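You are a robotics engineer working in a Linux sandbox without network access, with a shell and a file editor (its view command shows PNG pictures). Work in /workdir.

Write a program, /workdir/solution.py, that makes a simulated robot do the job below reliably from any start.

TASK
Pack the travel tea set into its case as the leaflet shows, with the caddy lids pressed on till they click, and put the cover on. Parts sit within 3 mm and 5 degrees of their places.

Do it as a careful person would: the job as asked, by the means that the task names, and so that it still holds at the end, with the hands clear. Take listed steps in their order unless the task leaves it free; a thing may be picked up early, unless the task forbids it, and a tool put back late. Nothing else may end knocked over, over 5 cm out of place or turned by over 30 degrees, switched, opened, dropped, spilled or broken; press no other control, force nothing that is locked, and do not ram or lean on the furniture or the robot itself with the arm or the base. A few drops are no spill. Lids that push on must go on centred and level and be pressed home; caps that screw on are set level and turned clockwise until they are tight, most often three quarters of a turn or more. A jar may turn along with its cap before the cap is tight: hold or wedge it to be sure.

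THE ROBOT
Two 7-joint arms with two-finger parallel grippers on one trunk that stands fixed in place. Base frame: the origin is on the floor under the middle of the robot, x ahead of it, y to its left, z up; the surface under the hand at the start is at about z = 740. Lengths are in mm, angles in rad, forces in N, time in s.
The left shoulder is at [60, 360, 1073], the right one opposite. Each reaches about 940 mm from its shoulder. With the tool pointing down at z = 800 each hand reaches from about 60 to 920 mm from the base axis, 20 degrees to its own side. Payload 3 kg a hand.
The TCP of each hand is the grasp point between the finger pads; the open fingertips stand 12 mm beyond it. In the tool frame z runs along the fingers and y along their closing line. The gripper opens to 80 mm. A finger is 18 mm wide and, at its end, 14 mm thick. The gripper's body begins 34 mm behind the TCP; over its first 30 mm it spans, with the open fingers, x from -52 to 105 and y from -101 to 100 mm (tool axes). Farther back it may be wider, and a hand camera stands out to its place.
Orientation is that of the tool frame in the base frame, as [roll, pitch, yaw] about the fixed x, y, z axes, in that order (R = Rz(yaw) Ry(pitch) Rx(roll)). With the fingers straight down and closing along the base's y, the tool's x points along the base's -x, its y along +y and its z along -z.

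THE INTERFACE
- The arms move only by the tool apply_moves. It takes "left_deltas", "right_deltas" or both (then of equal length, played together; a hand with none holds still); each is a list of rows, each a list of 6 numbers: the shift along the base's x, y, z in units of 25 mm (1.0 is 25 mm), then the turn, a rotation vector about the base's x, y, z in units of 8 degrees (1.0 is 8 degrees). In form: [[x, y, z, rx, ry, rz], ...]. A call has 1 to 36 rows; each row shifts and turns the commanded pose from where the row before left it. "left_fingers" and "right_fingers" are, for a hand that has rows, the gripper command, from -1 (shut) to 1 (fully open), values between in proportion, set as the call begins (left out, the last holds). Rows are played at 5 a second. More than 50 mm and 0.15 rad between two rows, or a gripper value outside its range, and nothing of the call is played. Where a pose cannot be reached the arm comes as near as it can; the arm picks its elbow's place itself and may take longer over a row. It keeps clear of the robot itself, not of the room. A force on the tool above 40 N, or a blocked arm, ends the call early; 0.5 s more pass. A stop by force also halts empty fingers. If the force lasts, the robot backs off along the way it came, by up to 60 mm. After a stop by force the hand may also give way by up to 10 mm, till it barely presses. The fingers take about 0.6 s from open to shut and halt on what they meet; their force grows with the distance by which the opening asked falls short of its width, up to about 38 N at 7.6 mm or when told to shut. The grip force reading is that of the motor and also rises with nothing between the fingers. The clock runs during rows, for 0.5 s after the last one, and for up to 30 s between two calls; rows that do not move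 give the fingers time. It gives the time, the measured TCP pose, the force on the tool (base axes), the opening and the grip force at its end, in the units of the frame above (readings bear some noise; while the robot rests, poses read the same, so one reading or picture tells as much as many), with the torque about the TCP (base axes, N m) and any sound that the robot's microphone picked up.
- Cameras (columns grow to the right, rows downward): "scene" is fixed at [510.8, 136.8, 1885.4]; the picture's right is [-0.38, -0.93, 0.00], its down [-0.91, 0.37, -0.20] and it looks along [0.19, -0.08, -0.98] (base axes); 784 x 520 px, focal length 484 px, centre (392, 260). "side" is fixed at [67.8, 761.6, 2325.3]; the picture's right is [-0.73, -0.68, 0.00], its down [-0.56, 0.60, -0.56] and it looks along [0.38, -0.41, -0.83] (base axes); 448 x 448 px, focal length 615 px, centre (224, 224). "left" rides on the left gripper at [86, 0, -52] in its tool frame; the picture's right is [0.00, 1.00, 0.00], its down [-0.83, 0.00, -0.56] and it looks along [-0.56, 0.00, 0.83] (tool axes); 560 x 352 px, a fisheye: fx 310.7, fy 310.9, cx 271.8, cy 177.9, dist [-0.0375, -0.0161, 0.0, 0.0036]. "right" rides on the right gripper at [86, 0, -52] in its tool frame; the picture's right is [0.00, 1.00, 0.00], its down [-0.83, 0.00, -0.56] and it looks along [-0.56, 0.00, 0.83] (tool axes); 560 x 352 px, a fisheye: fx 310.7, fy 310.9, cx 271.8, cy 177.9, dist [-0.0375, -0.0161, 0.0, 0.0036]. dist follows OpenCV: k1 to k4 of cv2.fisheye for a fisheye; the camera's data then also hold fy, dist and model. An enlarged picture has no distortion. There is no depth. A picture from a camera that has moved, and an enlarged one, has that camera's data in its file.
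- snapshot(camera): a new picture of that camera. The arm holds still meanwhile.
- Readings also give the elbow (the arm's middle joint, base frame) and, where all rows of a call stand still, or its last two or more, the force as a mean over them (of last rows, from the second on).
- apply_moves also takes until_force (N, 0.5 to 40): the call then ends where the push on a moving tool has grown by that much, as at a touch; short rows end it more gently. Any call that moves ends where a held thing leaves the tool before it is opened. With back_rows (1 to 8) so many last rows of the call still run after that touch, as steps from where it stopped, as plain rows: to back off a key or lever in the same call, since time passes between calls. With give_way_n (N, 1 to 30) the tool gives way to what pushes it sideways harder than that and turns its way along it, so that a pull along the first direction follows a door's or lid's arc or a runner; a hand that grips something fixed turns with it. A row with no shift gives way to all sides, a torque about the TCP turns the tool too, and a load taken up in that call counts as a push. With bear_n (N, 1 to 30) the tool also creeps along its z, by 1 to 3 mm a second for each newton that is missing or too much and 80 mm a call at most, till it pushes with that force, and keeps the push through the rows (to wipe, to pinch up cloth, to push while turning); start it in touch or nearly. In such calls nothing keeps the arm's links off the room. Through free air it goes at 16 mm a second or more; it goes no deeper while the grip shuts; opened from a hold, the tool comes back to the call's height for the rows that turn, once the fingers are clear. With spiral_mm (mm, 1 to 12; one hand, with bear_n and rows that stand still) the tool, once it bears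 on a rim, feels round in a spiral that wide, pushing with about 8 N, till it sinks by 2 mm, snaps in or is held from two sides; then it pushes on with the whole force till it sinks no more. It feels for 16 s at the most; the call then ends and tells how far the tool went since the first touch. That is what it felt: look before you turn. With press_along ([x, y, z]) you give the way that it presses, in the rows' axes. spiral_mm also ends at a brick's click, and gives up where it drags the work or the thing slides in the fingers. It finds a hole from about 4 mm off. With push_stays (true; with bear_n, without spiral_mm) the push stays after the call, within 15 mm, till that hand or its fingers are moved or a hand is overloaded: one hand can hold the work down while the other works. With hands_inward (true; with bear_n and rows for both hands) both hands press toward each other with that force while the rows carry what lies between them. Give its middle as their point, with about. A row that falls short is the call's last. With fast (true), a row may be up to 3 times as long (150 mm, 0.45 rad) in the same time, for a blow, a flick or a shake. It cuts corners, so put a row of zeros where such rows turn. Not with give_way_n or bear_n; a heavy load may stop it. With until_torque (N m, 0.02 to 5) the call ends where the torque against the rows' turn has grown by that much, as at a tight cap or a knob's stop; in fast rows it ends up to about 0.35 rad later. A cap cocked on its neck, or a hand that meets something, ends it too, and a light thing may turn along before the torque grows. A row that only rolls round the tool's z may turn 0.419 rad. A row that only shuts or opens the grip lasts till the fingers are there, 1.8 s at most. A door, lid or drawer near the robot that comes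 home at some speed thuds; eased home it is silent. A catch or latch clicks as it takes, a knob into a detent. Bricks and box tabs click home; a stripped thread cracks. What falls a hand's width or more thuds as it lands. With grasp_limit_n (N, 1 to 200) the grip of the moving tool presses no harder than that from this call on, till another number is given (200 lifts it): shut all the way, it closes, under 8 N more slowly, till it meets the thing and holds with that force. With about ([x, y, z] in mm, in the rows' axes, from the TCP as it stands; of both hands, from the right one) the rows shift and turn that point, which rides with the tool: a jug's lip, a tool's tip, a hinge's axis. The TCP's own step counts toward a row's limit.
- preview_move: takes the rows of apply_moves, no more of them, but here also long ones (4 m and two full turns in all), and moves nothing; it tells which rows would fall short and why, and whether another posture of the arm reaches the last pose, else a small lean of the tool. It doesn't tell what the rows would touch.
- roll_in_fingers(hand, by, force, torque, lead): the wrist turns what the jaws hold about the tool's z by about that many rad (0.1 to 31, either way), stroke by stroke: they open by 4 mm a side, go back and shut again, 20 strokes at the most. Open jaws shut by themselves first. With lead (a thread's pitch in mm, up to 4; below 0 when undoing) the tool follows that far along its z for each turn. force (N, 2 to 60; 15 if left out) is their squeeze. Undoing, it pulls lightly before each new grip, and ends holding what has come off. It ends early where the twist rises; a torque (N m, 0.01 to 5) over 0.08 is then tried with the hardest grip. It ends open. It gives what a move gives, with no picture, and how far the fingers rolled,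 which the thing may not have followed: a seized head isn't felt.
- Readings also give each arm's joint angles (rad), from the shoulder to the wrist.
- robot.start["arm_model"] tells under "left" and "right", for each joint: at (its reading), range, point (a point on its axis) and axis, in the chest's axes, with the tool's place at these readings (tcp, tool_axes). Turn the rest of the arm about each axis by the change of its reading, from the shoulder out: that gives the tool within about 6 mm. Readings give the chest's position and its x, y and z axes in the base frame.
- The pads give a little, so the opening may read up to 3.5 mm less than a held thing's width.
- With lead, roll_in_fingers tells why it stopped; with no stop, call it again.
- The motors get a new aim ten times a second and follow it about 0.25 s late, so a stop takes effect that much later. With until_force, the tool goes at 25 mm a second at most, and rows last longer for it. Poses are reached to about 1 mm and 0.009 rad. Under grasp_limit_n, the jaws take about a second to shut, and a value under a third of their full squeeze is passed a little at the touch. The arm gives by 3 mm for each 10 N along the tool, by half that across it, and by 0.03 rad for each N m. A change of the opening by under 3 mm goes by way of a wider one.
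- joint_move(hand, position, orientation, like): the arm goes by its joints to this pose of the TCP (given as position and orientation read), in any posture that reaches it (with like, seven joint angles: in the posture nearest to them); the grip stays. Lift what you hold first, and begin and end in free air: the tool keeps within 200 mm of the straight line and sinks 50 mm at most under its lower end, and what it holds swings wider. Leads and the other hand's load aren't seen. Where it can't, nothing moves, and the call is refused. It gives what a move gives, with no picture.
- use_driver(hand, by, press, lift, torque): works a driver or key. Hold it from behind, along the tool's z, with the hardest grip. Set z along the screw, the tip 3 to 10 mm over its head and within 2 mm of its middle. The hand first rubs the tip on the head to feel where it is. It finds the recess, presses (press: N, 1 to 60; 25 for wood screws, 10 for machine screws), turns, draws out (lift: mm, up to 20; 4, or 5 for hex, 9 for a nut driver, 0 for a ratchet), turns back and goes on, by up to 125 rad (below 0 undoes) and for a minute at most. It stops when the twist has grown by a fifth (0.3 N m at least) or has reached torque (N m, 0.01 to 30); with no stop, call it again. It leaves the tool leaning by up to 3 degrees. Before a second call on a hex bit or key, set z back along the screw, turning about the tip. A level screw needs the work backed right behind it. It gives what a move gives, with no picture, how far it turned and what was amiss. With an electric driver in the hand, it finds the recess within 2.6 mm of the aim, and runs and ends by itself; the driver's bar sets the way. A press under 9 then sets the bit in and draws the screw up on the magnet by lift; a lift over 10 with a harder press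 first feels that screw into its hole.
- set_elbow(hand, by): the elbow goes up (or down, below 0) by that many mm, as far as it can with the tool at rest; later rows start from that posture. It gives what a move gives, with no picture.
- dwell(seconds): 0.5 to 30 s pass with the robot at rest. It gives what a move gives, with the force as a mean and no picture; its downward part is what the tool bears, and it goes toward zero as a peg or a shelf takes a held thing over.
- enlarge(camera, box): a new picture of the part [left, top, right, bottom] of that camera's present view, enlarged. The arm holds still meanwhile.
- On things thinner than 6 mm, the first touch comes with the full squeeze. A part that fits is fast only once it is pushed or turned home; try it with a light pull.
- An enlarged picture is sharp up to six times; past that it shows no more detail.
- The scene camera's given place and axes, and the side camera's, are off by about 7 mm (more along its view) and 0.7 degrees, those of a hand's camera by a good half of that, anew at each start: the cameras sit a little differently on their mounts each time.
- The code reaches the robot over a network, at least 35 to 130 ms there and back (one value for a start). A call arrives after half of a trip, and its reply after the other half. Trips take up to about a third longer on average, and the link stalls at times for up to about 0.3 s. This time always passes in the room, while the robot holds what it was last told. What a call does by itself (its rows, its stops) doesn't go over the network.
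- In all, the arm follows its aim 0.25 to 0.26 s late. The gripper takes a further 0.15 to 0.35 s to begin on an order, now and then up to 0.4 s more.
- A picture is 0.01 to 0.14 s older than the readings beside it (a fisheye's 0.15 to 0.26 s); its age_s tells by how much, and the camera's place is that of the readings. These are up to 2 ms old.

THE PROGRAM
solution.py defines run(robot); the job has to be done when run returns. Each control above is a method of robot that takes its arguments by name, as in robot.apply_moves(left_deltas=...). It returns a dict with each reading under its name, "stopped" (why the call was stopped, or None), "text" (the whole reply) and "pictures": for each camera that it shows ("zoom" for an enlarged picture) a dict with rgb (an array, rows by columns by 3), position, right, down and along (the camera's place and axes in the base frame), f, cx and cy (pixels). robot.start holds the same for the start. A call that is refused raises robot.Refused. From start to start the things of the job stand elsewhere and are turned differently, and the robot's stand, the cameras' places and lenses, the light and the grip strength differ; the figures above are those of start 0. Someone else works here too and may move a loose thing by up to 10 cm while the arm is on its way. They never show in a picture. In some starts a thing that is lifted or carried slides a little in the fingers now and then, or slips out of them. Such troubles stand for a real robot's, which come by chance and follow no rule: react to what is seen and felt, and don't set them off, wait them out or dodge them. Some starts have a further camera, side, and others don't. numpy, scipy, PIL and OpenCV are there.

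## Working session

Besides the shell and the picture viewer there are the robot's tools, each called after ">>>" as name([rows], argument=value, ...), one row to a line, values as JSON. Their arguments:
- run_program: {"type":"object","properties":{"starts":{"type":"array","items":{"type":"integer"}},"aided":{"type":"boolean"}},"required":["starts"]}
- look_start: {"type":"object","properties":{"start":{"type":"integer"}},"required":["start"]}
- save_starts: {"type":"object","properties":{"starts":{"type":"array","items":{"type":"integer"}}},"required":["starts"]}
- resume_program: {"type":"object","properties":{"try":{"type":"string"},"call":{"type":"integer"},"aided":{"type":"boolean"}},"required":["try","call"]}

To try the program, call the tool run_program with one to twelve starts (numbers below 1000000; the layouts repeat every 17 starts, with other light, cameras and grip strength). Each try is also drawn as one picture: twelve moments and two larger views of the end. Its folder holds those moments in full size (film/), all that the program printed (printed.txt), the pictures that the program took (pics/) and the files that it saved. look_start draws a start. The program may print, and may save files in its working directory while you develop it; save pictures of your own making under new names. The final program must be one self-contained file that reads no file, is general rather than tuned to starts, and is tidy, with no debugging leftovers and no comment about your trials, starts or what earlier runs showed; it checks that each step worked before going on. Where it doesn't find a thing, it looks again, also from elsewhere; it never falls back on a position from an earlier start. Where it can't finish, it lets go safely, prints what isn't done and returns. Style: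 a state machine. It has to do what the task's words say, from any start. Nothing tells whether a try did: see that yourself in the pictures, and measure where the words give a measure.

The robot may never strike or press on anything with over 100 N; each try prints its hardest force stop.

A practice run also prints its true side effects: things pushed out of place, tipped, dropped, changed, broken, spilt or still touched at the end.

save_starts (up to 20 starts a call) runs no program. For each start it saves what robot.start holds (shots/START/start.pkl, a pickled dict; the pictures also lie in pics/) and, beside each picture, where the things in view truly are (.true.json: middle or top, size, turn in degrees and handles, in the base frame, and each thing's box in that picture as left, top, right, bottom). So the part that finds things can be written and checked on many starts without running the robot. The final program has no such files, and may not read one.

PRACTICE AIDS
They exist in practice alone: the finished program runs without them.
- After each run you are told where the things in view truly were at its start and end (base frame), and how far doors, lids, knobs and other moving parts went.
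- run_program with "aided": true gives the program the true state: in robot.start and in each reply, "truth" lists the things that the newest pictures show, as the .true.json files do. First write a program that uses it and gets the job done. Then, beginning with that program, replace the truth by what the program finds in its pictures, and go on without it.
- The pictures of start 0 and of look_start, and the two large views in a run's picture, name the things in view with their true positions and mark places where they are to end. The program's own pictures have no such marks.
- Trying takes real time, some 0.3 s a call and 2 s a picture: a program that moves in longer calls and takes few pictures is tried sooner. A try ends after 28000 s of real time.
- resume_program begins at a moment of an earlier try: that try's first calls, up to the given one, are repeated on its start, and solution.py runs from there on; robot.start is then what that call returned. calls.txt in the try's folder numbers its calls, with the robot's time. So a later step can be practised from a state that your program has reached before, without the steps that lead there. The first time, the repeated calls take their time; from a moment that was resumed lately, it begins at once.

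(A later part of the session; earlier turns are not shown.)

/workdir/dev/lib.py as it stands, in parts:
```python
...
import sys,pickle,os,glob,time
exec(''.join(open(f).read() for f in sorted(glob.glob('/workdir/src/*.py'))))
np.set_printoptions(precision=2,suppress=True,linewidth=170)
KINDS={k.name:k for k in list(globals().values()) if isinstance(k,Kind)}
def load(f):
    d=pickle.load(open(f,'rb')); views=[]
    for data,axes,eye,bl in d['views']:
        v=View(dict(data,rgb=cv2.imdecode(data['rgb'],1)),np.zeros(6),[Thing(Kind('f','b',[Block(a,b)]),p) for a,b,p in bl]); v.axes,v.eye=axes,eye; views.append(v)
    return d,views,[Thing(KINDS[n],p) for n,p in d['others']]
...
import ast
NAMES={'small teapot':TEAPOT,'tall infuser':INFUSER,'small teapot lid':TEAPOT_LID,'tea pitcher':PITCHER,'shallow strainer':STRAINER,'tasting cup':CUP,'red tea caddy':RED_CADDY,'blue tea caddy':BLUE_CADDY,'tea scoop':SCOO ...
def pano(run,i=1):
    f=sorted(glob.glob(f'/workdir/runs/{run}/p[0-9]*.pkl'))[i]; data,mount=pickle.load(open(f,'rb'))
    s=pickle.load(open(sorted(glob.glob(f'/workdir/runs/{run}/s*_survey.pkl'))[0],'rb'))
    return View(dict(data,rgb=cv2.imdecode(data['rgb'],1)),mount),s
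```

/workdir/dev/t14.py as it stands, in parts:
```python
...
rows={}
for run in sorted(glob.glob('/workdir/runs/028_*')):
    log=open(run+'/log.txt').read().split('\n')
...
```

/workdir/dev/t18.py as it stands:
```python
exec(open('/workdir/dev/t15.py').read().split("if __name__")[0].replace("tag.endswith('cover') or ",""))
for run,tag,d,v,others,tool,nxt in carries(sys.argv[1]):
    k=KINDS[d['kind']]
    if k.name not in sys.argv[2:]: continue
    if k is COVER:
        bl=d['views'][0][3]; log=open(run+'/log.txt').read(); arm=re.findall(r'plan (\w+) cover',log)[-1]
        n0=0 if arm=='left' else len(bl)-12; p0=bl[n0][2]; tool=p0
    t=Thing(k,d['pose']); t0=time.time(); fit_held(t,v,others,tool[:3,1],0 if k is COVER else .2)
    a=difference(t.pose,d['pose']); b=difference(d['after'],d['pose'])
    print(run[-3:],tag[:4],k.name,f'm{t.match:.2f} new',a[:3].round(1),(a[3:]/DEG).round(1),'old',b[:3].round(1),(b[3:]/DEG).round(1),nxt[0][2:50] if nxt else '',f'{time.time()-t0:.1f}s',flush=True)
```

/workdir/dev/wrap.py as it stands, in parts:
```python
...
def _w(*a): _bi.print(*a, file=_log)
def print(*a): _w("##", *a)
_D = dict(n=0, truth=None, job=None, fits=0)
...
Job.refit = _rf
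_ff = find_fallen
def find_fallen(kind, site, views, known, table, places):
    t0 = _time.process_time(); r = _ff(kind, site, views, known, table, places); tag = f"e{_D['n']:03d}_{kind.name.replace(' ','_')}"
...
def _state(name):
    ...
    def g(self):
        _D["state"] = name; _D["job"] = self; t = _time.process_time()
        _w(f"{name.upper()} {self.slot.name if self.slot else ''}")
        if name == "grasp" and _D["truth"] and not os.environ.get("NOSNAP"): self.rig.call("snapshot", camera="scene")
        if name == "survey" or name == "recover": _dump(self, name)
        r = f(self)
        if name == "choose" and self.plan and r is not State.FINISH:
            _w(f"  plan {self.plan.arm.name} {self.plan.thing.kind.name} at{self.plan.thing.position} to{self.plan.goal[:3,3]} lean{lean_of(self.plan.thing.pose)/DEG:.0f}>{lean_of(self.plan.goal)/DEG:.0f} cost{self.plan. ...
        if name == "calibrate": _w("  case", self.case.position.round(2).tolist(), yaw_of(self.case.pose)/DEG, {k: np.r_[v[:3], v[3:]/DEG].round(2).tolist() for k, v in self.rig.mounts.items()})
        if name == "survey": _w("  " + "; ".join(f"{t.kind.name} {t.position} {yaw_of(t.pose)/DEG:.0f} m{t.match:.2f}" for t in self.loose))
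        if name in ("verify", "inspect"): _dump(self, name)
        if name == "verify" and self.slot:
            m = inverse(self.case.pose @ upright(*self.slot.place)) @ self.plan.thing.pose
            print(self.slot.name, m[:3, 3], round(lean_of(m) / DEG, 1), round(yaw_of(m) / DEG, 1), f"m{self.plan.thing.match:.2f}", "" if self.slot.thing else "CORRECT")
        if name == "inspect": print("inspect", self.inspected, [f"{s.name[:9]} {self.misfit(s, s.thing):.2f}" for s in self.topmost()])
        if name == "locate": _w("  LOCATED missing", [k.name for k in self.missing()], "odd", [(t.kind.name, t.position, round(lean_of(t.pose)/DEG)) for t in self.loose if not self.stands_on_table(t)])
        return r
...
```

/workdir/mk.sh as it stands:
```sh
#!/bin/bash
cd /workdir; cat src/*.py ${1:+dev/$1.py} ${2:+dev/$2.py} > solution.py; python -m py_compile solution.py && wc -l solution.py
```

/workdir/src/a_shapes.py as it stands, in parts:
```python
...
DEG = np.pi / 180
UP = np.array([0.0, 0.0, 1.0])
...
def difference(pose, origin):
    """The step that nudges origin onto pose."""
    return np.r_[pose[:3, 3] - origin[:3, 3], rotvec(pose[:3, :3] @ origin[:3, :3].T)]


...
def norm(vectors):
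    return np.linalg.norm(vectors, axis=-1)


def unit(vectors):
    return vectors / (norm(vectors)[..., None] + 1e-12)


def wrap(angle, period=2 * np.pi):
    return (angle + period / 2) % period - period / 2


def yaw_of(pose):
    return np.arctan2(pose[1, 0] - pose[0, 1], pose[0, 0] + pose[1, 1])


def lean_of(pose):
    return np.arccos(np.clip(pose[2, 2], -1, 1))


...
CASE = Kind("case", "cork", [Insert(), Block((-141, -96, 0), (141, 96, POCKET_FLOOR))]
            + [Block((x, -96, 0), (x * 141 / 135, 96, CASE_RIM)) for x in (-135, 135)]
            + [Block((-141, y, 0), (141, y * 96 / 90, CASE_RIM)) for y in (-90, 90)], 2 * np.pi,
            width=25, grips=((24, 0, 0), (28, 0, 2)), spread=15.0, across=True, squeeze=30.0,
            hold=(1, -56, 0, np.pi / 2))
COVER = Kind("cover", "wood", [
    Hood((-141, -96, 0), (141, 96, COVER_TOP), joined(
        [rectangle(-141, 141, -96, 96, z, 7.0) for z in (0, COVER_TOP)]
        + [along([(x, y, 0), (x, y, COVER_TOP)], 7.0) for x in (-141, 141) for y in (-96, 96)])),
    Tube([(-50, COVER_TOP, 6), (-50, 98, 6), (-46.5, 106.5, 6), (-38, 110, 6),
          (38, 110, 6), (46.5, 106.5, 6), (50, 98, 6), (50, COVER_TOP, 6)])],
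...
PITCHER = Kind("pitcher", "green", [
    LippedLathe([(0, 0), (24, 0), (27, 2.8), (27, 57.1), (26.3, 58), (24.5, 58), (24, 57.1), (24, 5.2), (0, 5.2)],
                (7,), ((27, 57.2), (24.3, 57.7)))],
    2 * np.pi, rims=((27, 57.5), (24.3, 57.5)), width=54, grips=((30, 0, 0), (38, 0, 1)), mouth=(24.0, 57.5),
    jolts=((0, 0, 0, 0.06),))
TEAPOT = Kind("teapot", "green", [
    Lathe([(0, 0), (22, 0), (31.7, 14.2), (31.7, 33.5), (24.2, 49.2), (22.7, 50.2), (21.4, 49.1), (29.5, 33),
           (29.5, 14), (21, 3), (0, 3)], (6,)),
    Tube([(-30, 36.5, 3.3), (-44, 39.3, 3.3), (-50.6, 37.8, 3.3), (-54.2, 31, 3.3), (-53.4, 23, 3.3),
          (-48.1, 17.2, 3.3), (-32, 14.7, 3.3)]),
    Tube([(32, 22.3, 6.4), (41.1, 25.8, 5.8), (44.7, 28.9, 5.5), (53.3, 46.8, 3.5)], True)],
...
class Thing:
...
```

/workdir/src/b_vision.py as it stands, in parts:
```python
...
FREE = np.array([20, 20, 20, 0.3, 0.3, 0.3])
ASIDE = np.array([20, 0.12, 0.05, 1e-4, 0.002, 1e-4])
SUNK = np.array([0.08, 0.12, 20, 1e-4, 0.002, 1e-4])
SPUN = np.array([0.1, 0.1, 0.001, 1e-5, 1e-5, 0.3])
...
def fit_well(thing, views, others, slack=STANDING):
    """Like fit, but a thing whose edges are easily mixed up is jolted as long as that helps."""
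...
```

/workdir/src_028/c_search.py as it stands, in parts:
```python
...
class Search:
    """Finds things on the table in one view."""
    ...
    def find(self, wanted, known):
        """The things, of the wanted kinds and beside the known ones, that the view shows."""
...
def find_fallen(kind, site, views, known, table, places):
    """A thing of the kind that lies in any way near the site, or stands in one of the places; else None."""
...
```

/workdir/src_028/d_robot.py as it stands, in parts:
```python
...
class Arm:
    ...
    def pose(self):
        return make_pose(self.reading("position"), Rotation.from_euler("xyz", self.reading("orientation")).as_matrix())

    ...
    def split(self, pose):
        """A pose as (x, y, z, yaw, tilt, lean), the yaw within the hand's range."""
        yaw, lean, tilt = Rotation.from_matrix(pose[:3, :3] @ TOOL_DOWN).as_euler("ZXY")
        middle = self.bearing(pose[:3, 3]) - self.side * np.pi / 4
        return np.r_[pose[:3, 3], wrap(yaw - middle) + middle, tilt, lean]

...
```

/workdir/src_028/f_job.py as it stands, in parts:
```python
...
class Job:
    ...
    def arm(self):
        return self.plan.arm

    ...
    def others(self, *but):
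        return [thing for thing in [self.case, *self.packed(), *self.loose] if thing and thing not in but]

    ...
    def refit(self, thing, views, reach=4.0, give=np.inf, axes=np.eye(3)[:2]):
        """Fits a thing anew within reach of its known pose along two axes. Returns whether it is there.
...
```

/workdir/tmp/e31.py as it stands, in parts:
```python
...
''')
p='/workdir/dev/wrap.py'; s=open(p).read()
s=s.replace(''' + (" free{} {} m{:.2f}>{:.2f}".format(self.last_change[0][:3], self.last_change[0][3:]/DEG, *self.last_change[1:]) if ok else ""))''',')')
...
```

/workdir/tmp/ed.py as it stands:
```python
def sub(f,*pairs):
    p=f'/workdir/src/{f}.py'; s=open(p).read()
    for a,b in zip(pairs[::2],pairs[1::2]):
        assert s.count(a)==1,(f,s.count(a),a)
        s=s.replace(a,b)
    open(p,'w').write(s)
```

View /workdir/tmp/a.png

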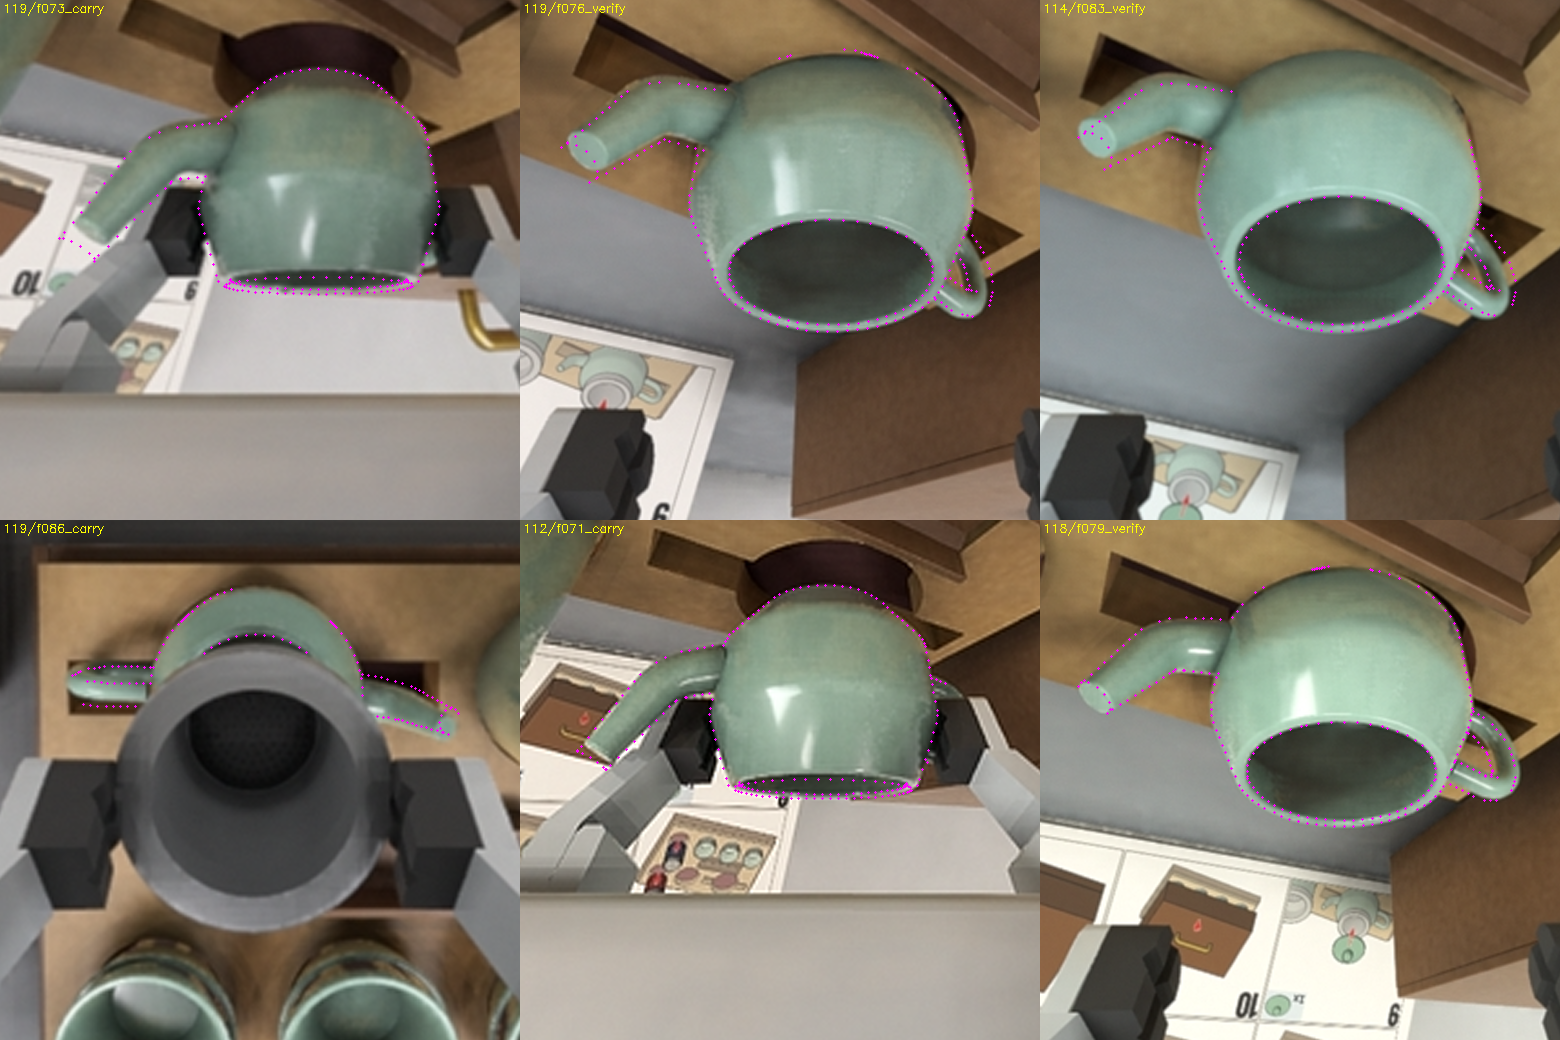

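```bash
cd /workdir/tmp && cat > e4.py <<'EOF'
from ed import sub
sub('b_vision',
'''def fit_held(thing, view, others, closing, doubt):
    """Fits a thing between pads that close along the given line, and returns its match.

    It may sit off along the pads, or have slid down between them. One view hardly tells how far away it is,
    so any other change must raise the match by the doubt.
    """
    level = unit(np.cross(closing, UP))
    axes, trials = np.stack([level, closing, np.cross(level, closing)], 1), []
    for spans, slack, price in (((8, 0.5), ASIDE, 0.0), ((0.5, 8), SUNK, 0.02), ((16, 16), FREE, doubt)):
''','''def fit_held(thing, view, others, closing):
    """Fits a thing between pads that close along the given line, and returns its match.

    It may sit off along the pads or have slid down between them, and the teapot may have spun. One view hardly
    tells how far away a thing is, so any other change must fit much better.
    """
    if thing.kind is TEAPOT:
        fit_well(thing, [view], others, SPUN)
    level = unit(np.cross(closing, UP))
    axes, trials = np.stack([level, closing, np.cross(level, closing)], 1), []
    for spans, slack, price in (((8, 0.5), ASIDE, 0.0), ((0.5, 8), SUNK, 0.02), ((16, 16), FREE, 0.2)):
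''')
sub('f_job',
'''        give, pads = 0.0 if thing.kind is COVER else 1.2, arm.pose[:3, [0, 2]].T
        there = self.refit(thing, [view], 4.0, give)
        if not there or thing.match < 0.6:
            there = self.refit(thing, [view], 16.0, give, pads)
''','''        if thing.kind is COVER:
            there = (self.refit(thing, [view], 4.0, 0.0) and thing.match > 0.6
                     or self.refit(thing, [view], 16.0, 0.0, arm.pose[:3, [0, 2]].T))
        else:
            there = fit_held(thing, view, self.others(thing), arm.pose[:3, 1]) > 0.4
''')
EOF
python e4.py; cd ..; sed -i 's/fit_held(t,v,others,tool\[:3,1\],0 if k is COVER else .2)/fit_held(t,v,others,tool[:3,1])/' dev/t18.py; python dev/t18.py '025_*' teapot pitcher > tmp/o.txt & python dev/t18.py '028_*' teapot pitcher; wait; cat tmp/o.txt
```

```text
101 f070 pitcher m0.73 new [-0.2  0.4 -0.3] [-0.2  0.2 -0. ] old [-0.4 -0.1 -0. ] [ 0.  -0.  -1.2]  pitcher [-0.9  0.7  0. ] 0.0 0.7 m0.88  0.5s
101 f075 teapot m0.71 new [ 0.5 -0.1  0.1] [0.1 0.  0.6] old [ 0.5 -0.1  0. ] [0.  0.  0.6]  teapot [-0.8  0.5  0. ] 0.0 -1.1 m0.81  1.3s
101 f078 teapot m0.70 new [ 0.2  0.7 -0.2] [0.  0.  2.3] old [ 0.2  0.6 -0. ] [ 0.  -0.   1.5]  teapot [-0.8  0.5  0. ] 0.0 -1.1 m0.81  2.4s
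102 f065 pitcher m0.71 new [ 0.  -0.3 -0.5] [-0.  0. -0.] old [-0.2 -1.3 -0. ] [-0.  -0.  -2.4]  pitcher [-0.3  0.4  0. ] 0.0 2.3 m0.89  0.6s
102 f070 teapot m0.69 new [ 0.2 -0.4  0.7] [ 0.1  0.1 -0.5] old [ 0.3 -0.2  0. ] [ 0.   0.  -0.1]  teapot [0.2 1.4 0. ] 0.0 -1.5 m0.86  1.3s
102 f073 teapot m0.75 new [ 0.3 -0.5  0.2] [ 0.  -0.1  1.2] old [ 0.4 -0.5  0. ] [0.  0.  1.4]  teapot [0.2 1.4 0. ] 0.0 -1.5 m0.86  2.4s
109 f068 pitcher m0.77 new [ 0.  -0.7 -0. ] [ 0. -0.  0.] old [ 0.1 -0.7 -0. ] [ 0.   0.  -0.6]  pitcher [-1.   0.9  0. ] 0.0 0.6 m0.85  0.5s
109 f073 teapot m0.80 new [0.5 0.  0. ] [-0.  -0.1 -0.3] old [ 0.5  0.1 -0. ] [ 0. -0.  0.]  teapot [-0.   1.7  0. ] 0.0 -0.6 m0.83  1.4s
109 f076 teapot m0.83 new [-0.   0.1 -0.1] [ 0.  -0.   0.4] old [-0.2  0.1 -0. ] [ 0.  -0.   0.3]  teapot [-0.   1.7  0. ] 0.0 -0.6 m0.83  2.0s
112 f063 pitcher m0.74 new [ 0.3 -0.3 -0. ] [ 0.1 -0.1  0. ] old [ 0.5 -0.4 -0. ] [0.  0.  1.7]  pitcher [ 0.4  0.5 -0. ] 0.0 -2.6 m0.89  0.5s
112 f068 teapot m0.78 new [ 0.4 -0.3 -0.6] [ 0.   0.  -1.6] old [ 1.3 -0.4 -0.3] [ 0.  -2.  -3.5]  teapot [-0.4  0.8  0. ] 0.0 0.4 m0.87  1.3s
112 f071 teapot m0.71 new [-0.2  0.2 -0.6] [ 0.1 -0.1  4.1] old [-0.7 -0.1 -0. ] [ 0.  -0.   4.3]  teapot [-0.4  0.8  0. ] 0.0 0.4 m0.87  2.3s
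113 f066 pitcher m0.74 new [-0.2  0.1 -0. ] [ 0.1 -0.1  0. ] old [-0.3  0.  -0. ] [ 0.  -0.  -2.2]  pitcher [-0.2  0.1 -0. ] 0.0 -1.3 m0.82  0.6s
113 f071 teapot m0.78 new [0.1 0.3 0.2] [ 0.1 -0.1  0.2] old [0.2 0.3 0. ] [0.  0.  0.3]  teapot [-1.  1.  0.] 0.0 -0.3 m0.80  1.8s
114 f064 pitcher m0.66 new [-0.4  0.4  0.8] [ 0.1 -0.1 -0. ] old [-0.3  0.7  0. ] [-0.   0.   6.9]  pitcher [ 0.5 -0.3 -0. ] 0.0 -5.7 m0.68 CORRECT 0.5s
114 f070 pitcher m0.68 new [ 0.   0.1 -0.5] [-0.3  0.3 -0. ] old [-0.2  0.3  0. ] [-0.  0. -1.]  pitcher [ 0.1  0.6 -0. ] 0.0 -0.9 m0.74  0.6s
114 f075 teapot m0.73 new [-0.3 -1.5  1.1] [-0.1 -0.8 -0.4] old [-0.7 -1.3  0. ] [-0.  -0.  -0.1]  1.5s
114 f079 teapot m0.79 new [-0.3  0.2  0.9] [ 0.  -0.  -0.4] old [-0.1  0.5  0. ] [ 0.  -0.   1.6]  teapot [ 0.  -0.9 -0. ] 0.0 0.8 m0.42  1.9s
115 f063 pitcher m0.80 new [ 0.4 -0.2 -0.3] [ 0.1 -0.1  0. ] old [ 0.2 -0.6 -0. ] [ 0.  -0.  -4.7]  pitcher [-0.2 -0.2 -0. ] 0.0 2.8 m0.77  0.5s
115 f068 teapot m0.83 new [0.3 0.7 0. ] [ 0.   0.1 -0. ] old [0.3 0.7 0. ] [-0.  0.  0.]  teapot [-0.2  0.3  0. ] 0.0 0.1 m0.83  2.4s
116 f063 pitcher m0.73 new [-0.1  0.9 -0.5] [-0.1  0.1  0. ] old [-0.5  1.   0. ] [ 0.   0.  -2.4]  pitcher [-0.2  1.3  0. ] 0.0 0.2 m0.77  0.6s
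116 f070 teapot m0.74 new [-0.8 -0.6 -0.5] [ 0.  -0.  -0.2] old [-1.3 -0.9 -0. ] [-0.   0.  -1.2]  teapot [-0.7  0.5  0. ] 0.0 1.1 m0.83  2.8s
117 f063 pitcher m0.83 new [0.3 0.1 0.5] [-0.2  0.1  0. ] old [0.7 0.5 0. ] [-0.  -0.  -4.1]  pitcher [ 1.  -0.1 -0. ] 0.0 4.0 m0.92  0.6s
117 f068 teapot m0.77 new [-0.1  0.3  0.3] [ 0.2  0.1 -0.6] old [-0.   0.3  0. ] [ 0.   0.  -0.5]  1.6s
117 f071 teapot m0.73 new [-0.3  0.3 -0.3] [-0.  0.  1.] old [-0.5  0.2 -0. ] [ 0.  -0.   0.2]  teapot [0.5 1.1 0. ] 0.0 0.8 m0.86  2.4s
118 f063 pitcher m0.73 new [ 0.3 -0.3  0.3] [-0.2  0.2  0. ] old [ 0.6 -1.2  0. ] [-0.   0.  -9.7]  pitcher [ 0.6 -0.  -0. ] 0.0 9.3 m0.89 CORRECT 0.5s
118 f068 pitcher m0.75 new [-0.   0.6 -0. ] [-0.2  0.1  0. ] old [-0.1  0.6 -0. ] [-0.   0.   0.3]  pitcher [ 0.7  0.9 -0. ] 0.0 -0.1 m0.91  0.5s
118 f073 teapot m0.73 new [ 0.3  0.9 -0. ] [0.1 0.1 0.7] old [ 0.4  0.8 -0. ] [0.  0.  0.8]  teapot [1.  1.4 0. ] 0.0 1.4 m0.77  1.4s
118 f076 teapot m0.75 new [ 0.2  0.2 -0.5] [ 0.  -0.1  0.7] old [-0.2  0.  -0. ] [0.  0.  0.9]  teapot [1.  1.4 0. ] 0.0 1.4 m0.77  1.8s
119 f065 pitcher m0.70 new [ 0.1  0.2 -0.5] [-0.3  0.2 -0. ] old [-0.2 -0.9 -0. ] [-0.  -0.  -2.2]  pitcher [-1.2  0.9 -0. ] 0.0 2.1 m0.89  0.5s
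119 f070 teapot m0.69 new [-0.1 -0.   0.1] [ 0.1  0.  -0.4] old [-0.1  0.   0. ] [ 0.   0.  -0.3]  spiral 1.3s
119 f073 teapot m0.69 new [-0.7 -0.  -0.5] [ 0.1 -0.1 -4.5] old [-1.1 -0.5 -0. ] [-0.   0.   5.3]  spiral 2.5s
120 f073 pitcher m0.76 new [ 0.6  0.2 -0.7] [ 0. -0. -0.] old [ 0.2 -0.5 -0. ] [ 0.  -0.  -7.2]  pitcher [-0.1  0.5 -0. ] 0.0 2.7 m0.83  0.5s
120 f078 teapot m0.81 new [-0.2  0.3  0.1] [0.  0.  0.1] old [-0.2  0.3  0. ] [0.  0.  0.1]  teapot [-0.3  0.2  0. ] 0.0 -0.3 m0.88  1.8s
100 f063 pitcher m0.90 new [ 0.1 -0.3 -0.4] [-0.1  0.1  0. ] old [-0.1 -1.  -0. ] [ 0.  -0.  -1.3]  pitcher [0.3 1.2 0. ] 0.0 -0.8 m0.76  0.5s
100 f068 teapot m0.69 new [ 0.6 -0.1 -0.1] [ 0.1  0.1 -0.6] old [ 0.6 -0.2 -0. ] [ 0.   0.  -0.6]  teapot [-2.5 -0.   0. ] 0.0 1.0 m0.82 CORRECT 1.3s
100 f071 teapot m0.77 new [ 0.1 -0.7 -0.6] [-0.   0.  -0.5] old [-0.4 -0.9 -0. ] [-0.  -0.  -0.7]  teapot [-2.5 -0.   0. ] 0.0 1.0 m0.82 CORRECT 2.0s
100 f076 teapot m0.78 new [ 0.8 -1.1 -0.6] [ 0.  -0.1 -0.3] old [ 0.2 -1.4 -0. ] [-0.  -0.  -0.4]  teapot [-0.2  0.9 -0. ] 0.0 0.4 m0.75  2.8s
101 f066 pitcher m0.77 new [-0.2  0.2 -0.8] [-0.2  0.2  0. ] old [-0.7 -0.7 -0. ] [ 0. -0.  2.]  pitcher [ 0.8 -0.6  0. ] 0.0 8.8 m0.88 CORRECT 0.5s
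101 f072 pitcher m0.75 new [ 0.1  0.4 -0.7] [-0.2  0.2  0. ] old [-0.1 -0.8 -0. ] [ 0.  -0.  -0.4]  pitcher [-1.3  0.7  0. ] 0.0 0.8 m0.84  0.5s
101 f077 teapot m0.72 new [ 0.5 -0.  -0.1] [0.1 0.1 0.8] old [ 0.6 -0.1  0. ] [0.  0.  0.9]  1.3s
101 f080 teapot m0.76 new [ 0.3  0.6 -0.5] [-0.  0.  1.] old [-0.   0.3 -0. ] [ 0.  -0.  -0.4]  teapot [0. 1. 0.] 0.0 0.6 m0.80  1.9s
102 f089 pitcher m0.66 new [ 0.7 -0.3 -1. ] [ 0.1 -0.1  0. ] old [ 0.7 -2.2 -0. ] [-0.  -0.  -1.4]  pitcher [1.9 0.5 0. ] 0.0 -2.3 m0.57  0.5s
102 f095 teapot m0.76 new [ 1.  -0.1 -0.5] [ 0.1  0.1 -0.7] old [ 1.1 -0.3 -0. ] [ 0.   0.  -0.8]  seat: the teapot stopped 18 mm short of its pla 1.6s
102 f096 teapot m0.75 new [-0.5  0.3 -0.5] [0.1 0.1 0.1] old [-0.4  0.1 -0. ] [ 0.  0. -0.]  release: the right arm stopped in row 1 (right  1.3s
102 f099 teapot m0.73 new [ 1.5  0.  -0.1] [ 0.1 -0.3 -0.3] old [ 1.2 -0.1 -0. ] [ 0.  -0.  -0.4]  teapot [-0.8 -0.3 -0. ] 0.0 -0.2 m0.73  2.7s
103 f064 pitcher m0.82 new [ 0.   0.7 -0.5] [ 0.1 -0.1  0. ] old [-0.3  0.4 -0. ] [ 0.  -0.  -4.4]  pitcher [-0.2  0.5 -0. ] 0.0 3.1 m0.82  0.5s
103 f069 teapot m0.82 new [-0.4 -0.4 -0.1] [0.  0.1 0.2] old [-0.3 -0.4  0. ] [0.  0.  0.1]  teapot [ 0.5 -1.6  0. ] 0.0 -0.6 m0.86  2.0s
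104 f069 pitcher m0.68 new [ 0.3 -0.2 -0.5] [-0.2  0.1 -0. ] old [ 0.2 -0.6 -0. ] [ 0.  -0.   1.9]  pitcher [-0.9  0.4 -0. ] 0.0 -1.8 m0.85  0.5s
104 f074 teapot m0.76 new [ 0.1 -0.5 -0.3] [ 0.  -0.   1.7] old [-0.1 -0.7 -0. ] [0.  0.  1.3]  teapot [0.3 1.4 0. ] 0.0 -0.9 m0.78  1.8s
105 f063 pitcher m0.74 new [ 0.3  0.3 -0.1] [0. 0. 0.] old [ 0.2  0.3 -0. ] [ 0.   0.  -1.4]  pitcher [ 0.  -0.2  0. ] 0.0 -0.6 m0.85  0.5s
105 f070 teapot m0.77 new [ 0.4 -0.  -0.1] [ 0.  -0.1  0.7] old [ 0.3 -0.1 -0. ] [ 0.  -0.   0.6]  teapot [-0.1  0.1  0. ] 0.0 -0.9 m0.81  2.3s
106 f063 pitcher m0.73 new [-0.1  0.6  0.2] [-0.2  0.1  0. ] old [-0.2  0.9  0. ] [-0.   0.   2.6]  pitcher [ 0.6 -0.2 -0. ] 0.0 -2.6 m0.83  0.5s
106 f068 teapot m0.71 new [-0.1  0.2 -0.6] [0.1 0.1 0.8] old [-0.2  0.  -0. ] [ 0.  0. -0.]  2.0s
106 f072 teapot m0.64 new [-0.3  0.  -0. ] [ 0.  -0.  -0.8] old [-0.5 -0.  -0. ] [ 0.  -0.  -0.5]  teapot [-0.7  1.1  0. ] 0.0 1.1 m0.83  2.1s
107 f065 pitcher m0.73 new [ 0.4 -0.3 -0.6] [-0.2  0.1 -0. ] old [ 0.5 -1.  -0. ] [ 0.  -0.   2.4]  pitcher [ 0.5 -1.2 -0. ] 0.0 -3.5 m0.91  0.5s
107 f071 teapot m0.73 new [-0.7 -0.5  0.1] [-0.1  0.2  0.1] old [-0.6 -0.4 -0. ] [-0.   0.   0.5]  teapot [-0.5  0.8  0. ] 0.0 -0.3 m0.87  2.4s
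108 f065 pitcher m0.72 new [0.5 0.1 0.1] [ 0. -0.  0.] old [0.6 0.1 0. ] [0.  0.  0.3]  pitcher [0.5 0.7 0. ] 0.0 -0.8 m0.86  0.5s
108 f070 teapot m0.83 new [ 0.1 -0.7  0. ] [-0.1 -0.1  0.2] old [-0.  -0.6  0. ] [-0.  -0.   0.1]  teapot [-1.   0.1  0. ] 0.0 -0.1 m0.89  1.9s
110 f063 pitcher m0.72 new [ 0.1 -0.5 -0.2] [ 0.1 -0.1 -0. ] old [-0.  -0.8 -0. ] [ 0.   0.  -4.6]  pitcher [-0.7 -0.1  0. ] 0.0 1.3 m0.80  0.5s
110 f068 teapot m0.77 new [-0.2  0.2  0.3] [-0.  -0.   0.3] old [-0.3  0.3  0. ] [ 0.  -0.   0.3]  teapot [0.4 0.4 0. ] 0.0 -0.3 m0.84  1.9s
111 f065 pitcher m0.80 new [-0.2 -0.1  0.2] [-0.  0. -0.] old [-0.1  0.1  0. ] [0.  0.  0.9]  pitcher [ 0.8 -0.4  0. ] 0.0 0.7 m0.91  0.5s
111 f070 teapot m0.79 new [-0.3  0.3  0.4] [ 0. -0.  0.] old [-0.4  0.1  0. ] [-0.  -0.   0.1]  teapot [-0.   0.4  0. ] 0.0 0.2 m0.80  1.9s
```

```bash
cd /workdir && python - <<'EOF'
s=open('dev/wrap.py').read()
s=s.replace("_ff = find_fallen\n",'''_fh = fit_held
def fit_held(thing, view, others, closing):
    before = thing.pose.copy(); v = view
    state = dict(kind=thing.kind.name, pose=before, others=[(o.kind.name, o.pose.copy()) for o in others], closing=closing, ok=True,
                 views=[(dict(v.data, rgb=cv2.imencode(".png", v.data["rgb"])[1]), v.axes, v.eye, [(b.kind.solids[0].low, b.kind.solids[0].high, b.pose) for b in v.blockers])])
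    m = _fh(thing, view, others, closing); d = difference(thing.pose, before); _D["fits"] += 1
    state.update(after=thing.pose.copy()); tag = f"f{_D['fits']:03d}_carry_{thing.kind.name.replace(' ','_')}"
    _pickle.dump(state, open(tag + ".pkl", "wb"))
    _w(f"  {tag} c{v.data.get('call')} HELD m{m:.2f} at{thing.position} yaw{yaw_of(thing.pose)/DEG:.2f} lean{lean_of(thing.pose)/DEG:.1f} moved{d[:3]} {d[3:]/DEG}")
    if norm(d[:3]) > 2.5 or norm(d[3:]) > 2.5 * DEG or m < 0.55: print("held", tag, f"m{m:.2f}", d[:3], d[3:] / DEG)
    return m
_ff = find_fallen
''')
open('dev/wrap.py','w').write(s)
EOF
ls runs/*/e*_pitcher.pkl; cat dev/sv.py | head -30; cat dev/drv8.py dev/drop.py
```

```text
runs/024_start23/e067_pitcher.pkl
runs/024_start23/e097_pitcher.pkl
runs/024_start27/e070_pitcher.pkl
runs/024_start27/e120_pitcher.pkl
runs/024_start27/e151_pitcher.pkl
runs/024_start28/e051_pitcher.pkl
runs/024_start28/e074_pitcher.pkl
runs/024_start28/e098_pitcher.pkl
runs/025_start104/e233_pitcher.pkl
runs/025_start104/e251_pitcher.pkl
runs/025_start111/e228_pitcher.pkl
exec(open('/workdir/dev/lib.py').read())
if 1:
  for run in sys.argv[1:]:
    v,s=pano(run); t0=time.time(); S=Search(v,s['table']); wanted=[x.kind for x in leaflet_slots()]
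    found=S.find(wanted,[Thing(CASE,s['case'])]); 
    for t in found: wanted.remove(t.kind)
    truth=ast.literal_eval(open(f'/workdir/runs/{run}/truth.txt').readline())[1]; out=[]
    for t in found:
        c=[x for x in truth if NAMES.get(x['name']) is t.kind]
        if c:
            x=min(c,key=lambda x:norm(t.position[:2]-x['centre'][:2])); e=norm(t.position[:2]-x['centre'][:2]); a=wrap(yaw_of(t.pose)-x['yaw']*DEG,t.kind.period)/DEG if t.kind.period else 0
            if e>3 or abs(a)>4 or t.match<.6: out.append(f'{t.kind.name} e{e:.1f} a{a:.0f} m{t.match:.2f}')
    print(run,'missing',[k.name for k in wanted],out,f'{time.time()-t0:.0f}s',flush=True)


# dev driver: parts of the job in another order, with things dropped on purpose
exec(open("/workdir/dev/drop.py").read())
_DROP.update(p=0.85, again=0.45); _D["cap"] = 50
def _ticket():
    for i in range(1000):
        try: os.mkdir(f"/workdir/tmp/tickets/{i}"); return i
        except FileExistsError: pass
        except OSError: return _random.randrange(12)
_init = Job.__init__
def _ini(self, robot):
    _init(self, robot)
    pick = [0, 1, 2, 3, 0, 2, 3, 0, 1, 2, 3, 0][_ticket() % 12]; _w("VARIANT", pick)
    first = [(3, 4), (5, 6), (7, 8, 9), (10,)][pick]
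    for s in self.slots: s.step -= 20 * (s.step in first)
    order = sorted(self.slots, key=lambda s: s.step); cover = self.slots[-1]
    Job.open_slots = lambda self: [s for s in order if not s.thing]
    if pick == 3:
        _DROP.update(p=1.0, again=0.8); Job.inspect = lambda self: (setattr(self, "inspected", True), State.CHOOSE)[1]
        _miss = Job.missing; Job.case_plan = Job.early_plan = lambda self: None
        _fca = Job.find_case_again
        def fca(self, search):
            Job.missing = lambda self: [COVER]
            try: _fca(self, search)
            finally: Job.missing = _miss
        Job.find_case_again = fca
        _ch = Job.choose; Job.choose = lambda self: State.FINISH if cover.thing else _ch(self)
    Job.case_plan = Job.early_plan = lambda self: None
Job.__init__ = _ini
# dev only: lets things fall on purpose, to practise the recovery
import random as _random
_DROP = dict(p=0.6, again=0.0, seen=set(), last=None, kinds=None)
_move = Arm.move
_travel = Job.travel
def _tv(self, arm, target, opening=None):
    held = self.held if self.plan and arm is self.arm else None
    key = self.slot.name if self.slot else held and held.kind.name
    if held and not held.toppled and _D["state"] == "carry" and (not _DROP["kinds"] or held.kind in _DROP["kinds"]) and _random.random() < (_DROP["again"] if key in _DROP["seen"] else _DROP["p"]):
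        _DROP["seen"].add(key)
        def mv(a, *stops, opening=None, stride=32.0, rest=2):
            poses = a.route(stops, stride); rows = [difference(q, p) / ROW_UNITS for p, q in zip(poses, poses[1:])] + [np.zeros(6)] * 4
            k = _random.randint(min(3, len(rows) - 4), len(rows) - 4); a.apply(rows[:min(k, 36)]); k > 36 and a.apply(rows[36:k]); a.apply(rows[k:k + 4], a.width + 9); a.apply(np.zeros((3, 6)), 0.0)
            _DROP["last"] = held; _w("  DROPPED", held.kind.name, k, len(rows))
            raise Trouble("dropped on purpose")
        Arm.move = mv
        try: _travel(self, arm, target, opening)
        finally: Arm.move = _move
    if held: _DROP["seen"].add(key)
    _travel(self, arm, target, opening)
Job.travel = _tv
```

```bash
cd /workdir && cat > tmp/v2.py <<'EOF'
import sys,glob
src=sys.argv[1]
exec(open('/workdir/dev/lib.py').read().replace('/workdir/src/','/workdir/'+src+'/'))
for f in sorted(glob.glob('/workdir/runs/*/e*_pitcher.pkl')):
    d,views,others=load(f); t0=time.time(); r=find_fallen(PITCHER,d['site'],views,others,d['table'],d['places'])
    tr=[x for x in d['truth'] or [] if x['name']=='tea pitcher']
    print(src,f[-30:-12],r and f'{r.middle} lean{lean_of(r.pose)/DEG:.0f} lip{r.pose[:3,0]} m{r.match:.2f}',tr and tr[0]['centre'],f'{time.time()-t0:.0f}s',flush=True)
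for run in sorted(glob.glob('/workdir/runs/028_*')):
    v,s=pano(run.split('/')[-1]); S=Search(v,s['table']); ts=S.find([PITCHER],[Thing(CASE,s['case'])]+[Thing(KINDS[n],p) for n,p in pickle.load(open(sorted(glob.glob(run+'/s*_verify.pkl'))[0],'rb'))['loose'] if n!='pitcher'])
    print(run[-3:],[f'{yaw_of(t.pose)/DEG:.0f} m{t.match:.2f}' for t in ts],end='; ',flush=True)
EOF
python tmp/v2.py src_028 > tmp/o.txt & python tmp/v2.py src; wait; echo; cat tmp/o.txt
```

```text
src s/024_start23/e067 [ 797.7  -106.55  787.29] lean0 lip[-0.06 -1.   -0.  ] m0.77 [798.0, -106.0, 787.0] 24s
src s/024_start23/e097 [ 797.9  -107.02  787.23] lean0 lip[-0.06 -1.   -0.  ] m0.79 [798.0, -107.0, 787.0] 24s
src s/024_start27/e070 [ 814.93 -295.36  774.93] lean16 lip[ 0.41 -0.89 -0.21] m0.78 [815.0, -295.0, 775.0] 20s
src s/024_start27/e120 [ 835.36 -100.96  795.18] lean55 lip[ 0.37 -0.65  0.66] m0.75 [836.0, -100.0, 795.0] 23s
src s/024_start27/e151 [ 775.78 -372.15  769.29] lean0 lip[ 0.15 -0.99  0.  ] m0.80 [776.0, -372.0, 769.0] 19s
src s/024_start28/e051 [ 778.85 -298.24  769.15] lean0 lip[-0.35 -0.94 -0.01] m0.80 [779.0, -299.0, 769.0] 19s
src s/024_start28/e074 [ 787.02 -249.17  769.15] lean0 lip[-0.29 -0.96 -0.01] m0.83 [788.0, -250.0, 769.0] 23s
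src s/024_start28/e098 [811.37 -99.05 786.9 ] lean0 lip[-0.01 -1.   -0.  ] m0.74 [812.0, -99.0, 787.0] 24s
src /025_start104/e233 [ 810.36 -345.92  769.2 ] lean0 lip[-0.17 -0.99 -0.  ] m0.83 [] 17s
src /025_start104/e251 [ 755.9  -318.34  769.29] lean0 lip[-0.16 -0.99 -0.01] m0.78 [] 16s
src /025_start111/e228 [ 778.84 -334.    769.37] lean0 lip[-0.16 -0.99 -0.  ] m0.77 [] 16s
101 ['-94 m0.91']; 102 ['-97 m0.81']; 109 ['-107 m0.85']; 112 ['-61 m0.81']; 113 ['-116 m0.80']; 114 ['-116 m0.83']; 115 ['-74 m0.89']; 116 ['-90 m0.89']; 117 ['-93 m0.82']; 118 ['-94 m0.87']; 119 ['-97 m0.81']; 120 ['-82 m0.82']; 
src_028 s/024_start23/e067 [ 797.73 -106.55  787.27] lean0 lip[-0.05 -1.   -0.  ] m0.78 [798.0, -106.0, 787.0] 21s
src_028 s/024_start23/e097 [ 797.9  -107.02  787.24] lean0 lip[-0.05 -1.   -0.  ] m0.81 [798.0, -107.0, 787.0] 23s
src_028 s/024_start27/e070 [ 814.93 -295.37  774.92] lean15 lip[ 0.4  -0.89 -0.21] m0.79 [815.0, -295.0, 775.0] 17s
src_028 s/024_start27/e120 [ 835.38 -100.98  795.06] lean55 lip[ 0.32 -0.65  0.69] m0.81 [836.0, -100.0, 795.0] 20s
src_028 s/024_start27/e151 [ 775.79 -372.15  769.3 ] lean0 lip[ 0.16 -0.99  0.  ] m0.82 [776.0, -372.0, 769.0] 16s
src_028 s/024_start28/e051 [ 778.85 -298.25  769.17] lean0 lip[-0.36 -0.93 -0.01] m0.81 [779.0, -299.0, 769.0] 17s
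src_028 s/024_start28/e074 [ 787.02 -249.17  769.17] lean0 lip[-0.29 -0.96 -0.01] m0.84 [788.0, -250.0, 769.0] 19s
src_028 s/024_start28/e098 [811.39 -99.05 786.87] lean0 lip[-0.01 -1.   -0.  ] m0.77 [812.0, -99.0, 787.0] 21s
src_028 /025_start104/e233 [ 810.36 -345.94  769.24] lean0 lip[-0.18 -0.98 -0.  ] m0.85 [] 16s
src_028 /025_start104/e251 [ 755.89 -318.35  769.34] lean0 lip[-0.18 -0.98 -0.01] m0.80 [] 16s
src_028 /025_start111/e228 [ 778.83 -334.03  769.43] lean0 lip[-0.16 -0.99 -0.  ] m0.78 [] 14s
101 ['-93 m0.91']; 102 ['-96 m0.80']; 109 ['-107 m0.84']; 112 ['-62 m0.79']; 113 ['-116 m0.79']; 114 ['-116 m0.82']; 115 ['-74 m0.90']; 116 ['-90 m0.89']; 117 ['-94 m0.82']; 118 ['-93 m0.87']; 119 ['-97 m0.80']; 120 ['-82 m0.81']; 
```

```bash
cd /workdir && ./mk.sh wrap
```

```text
2387 solution.py
```

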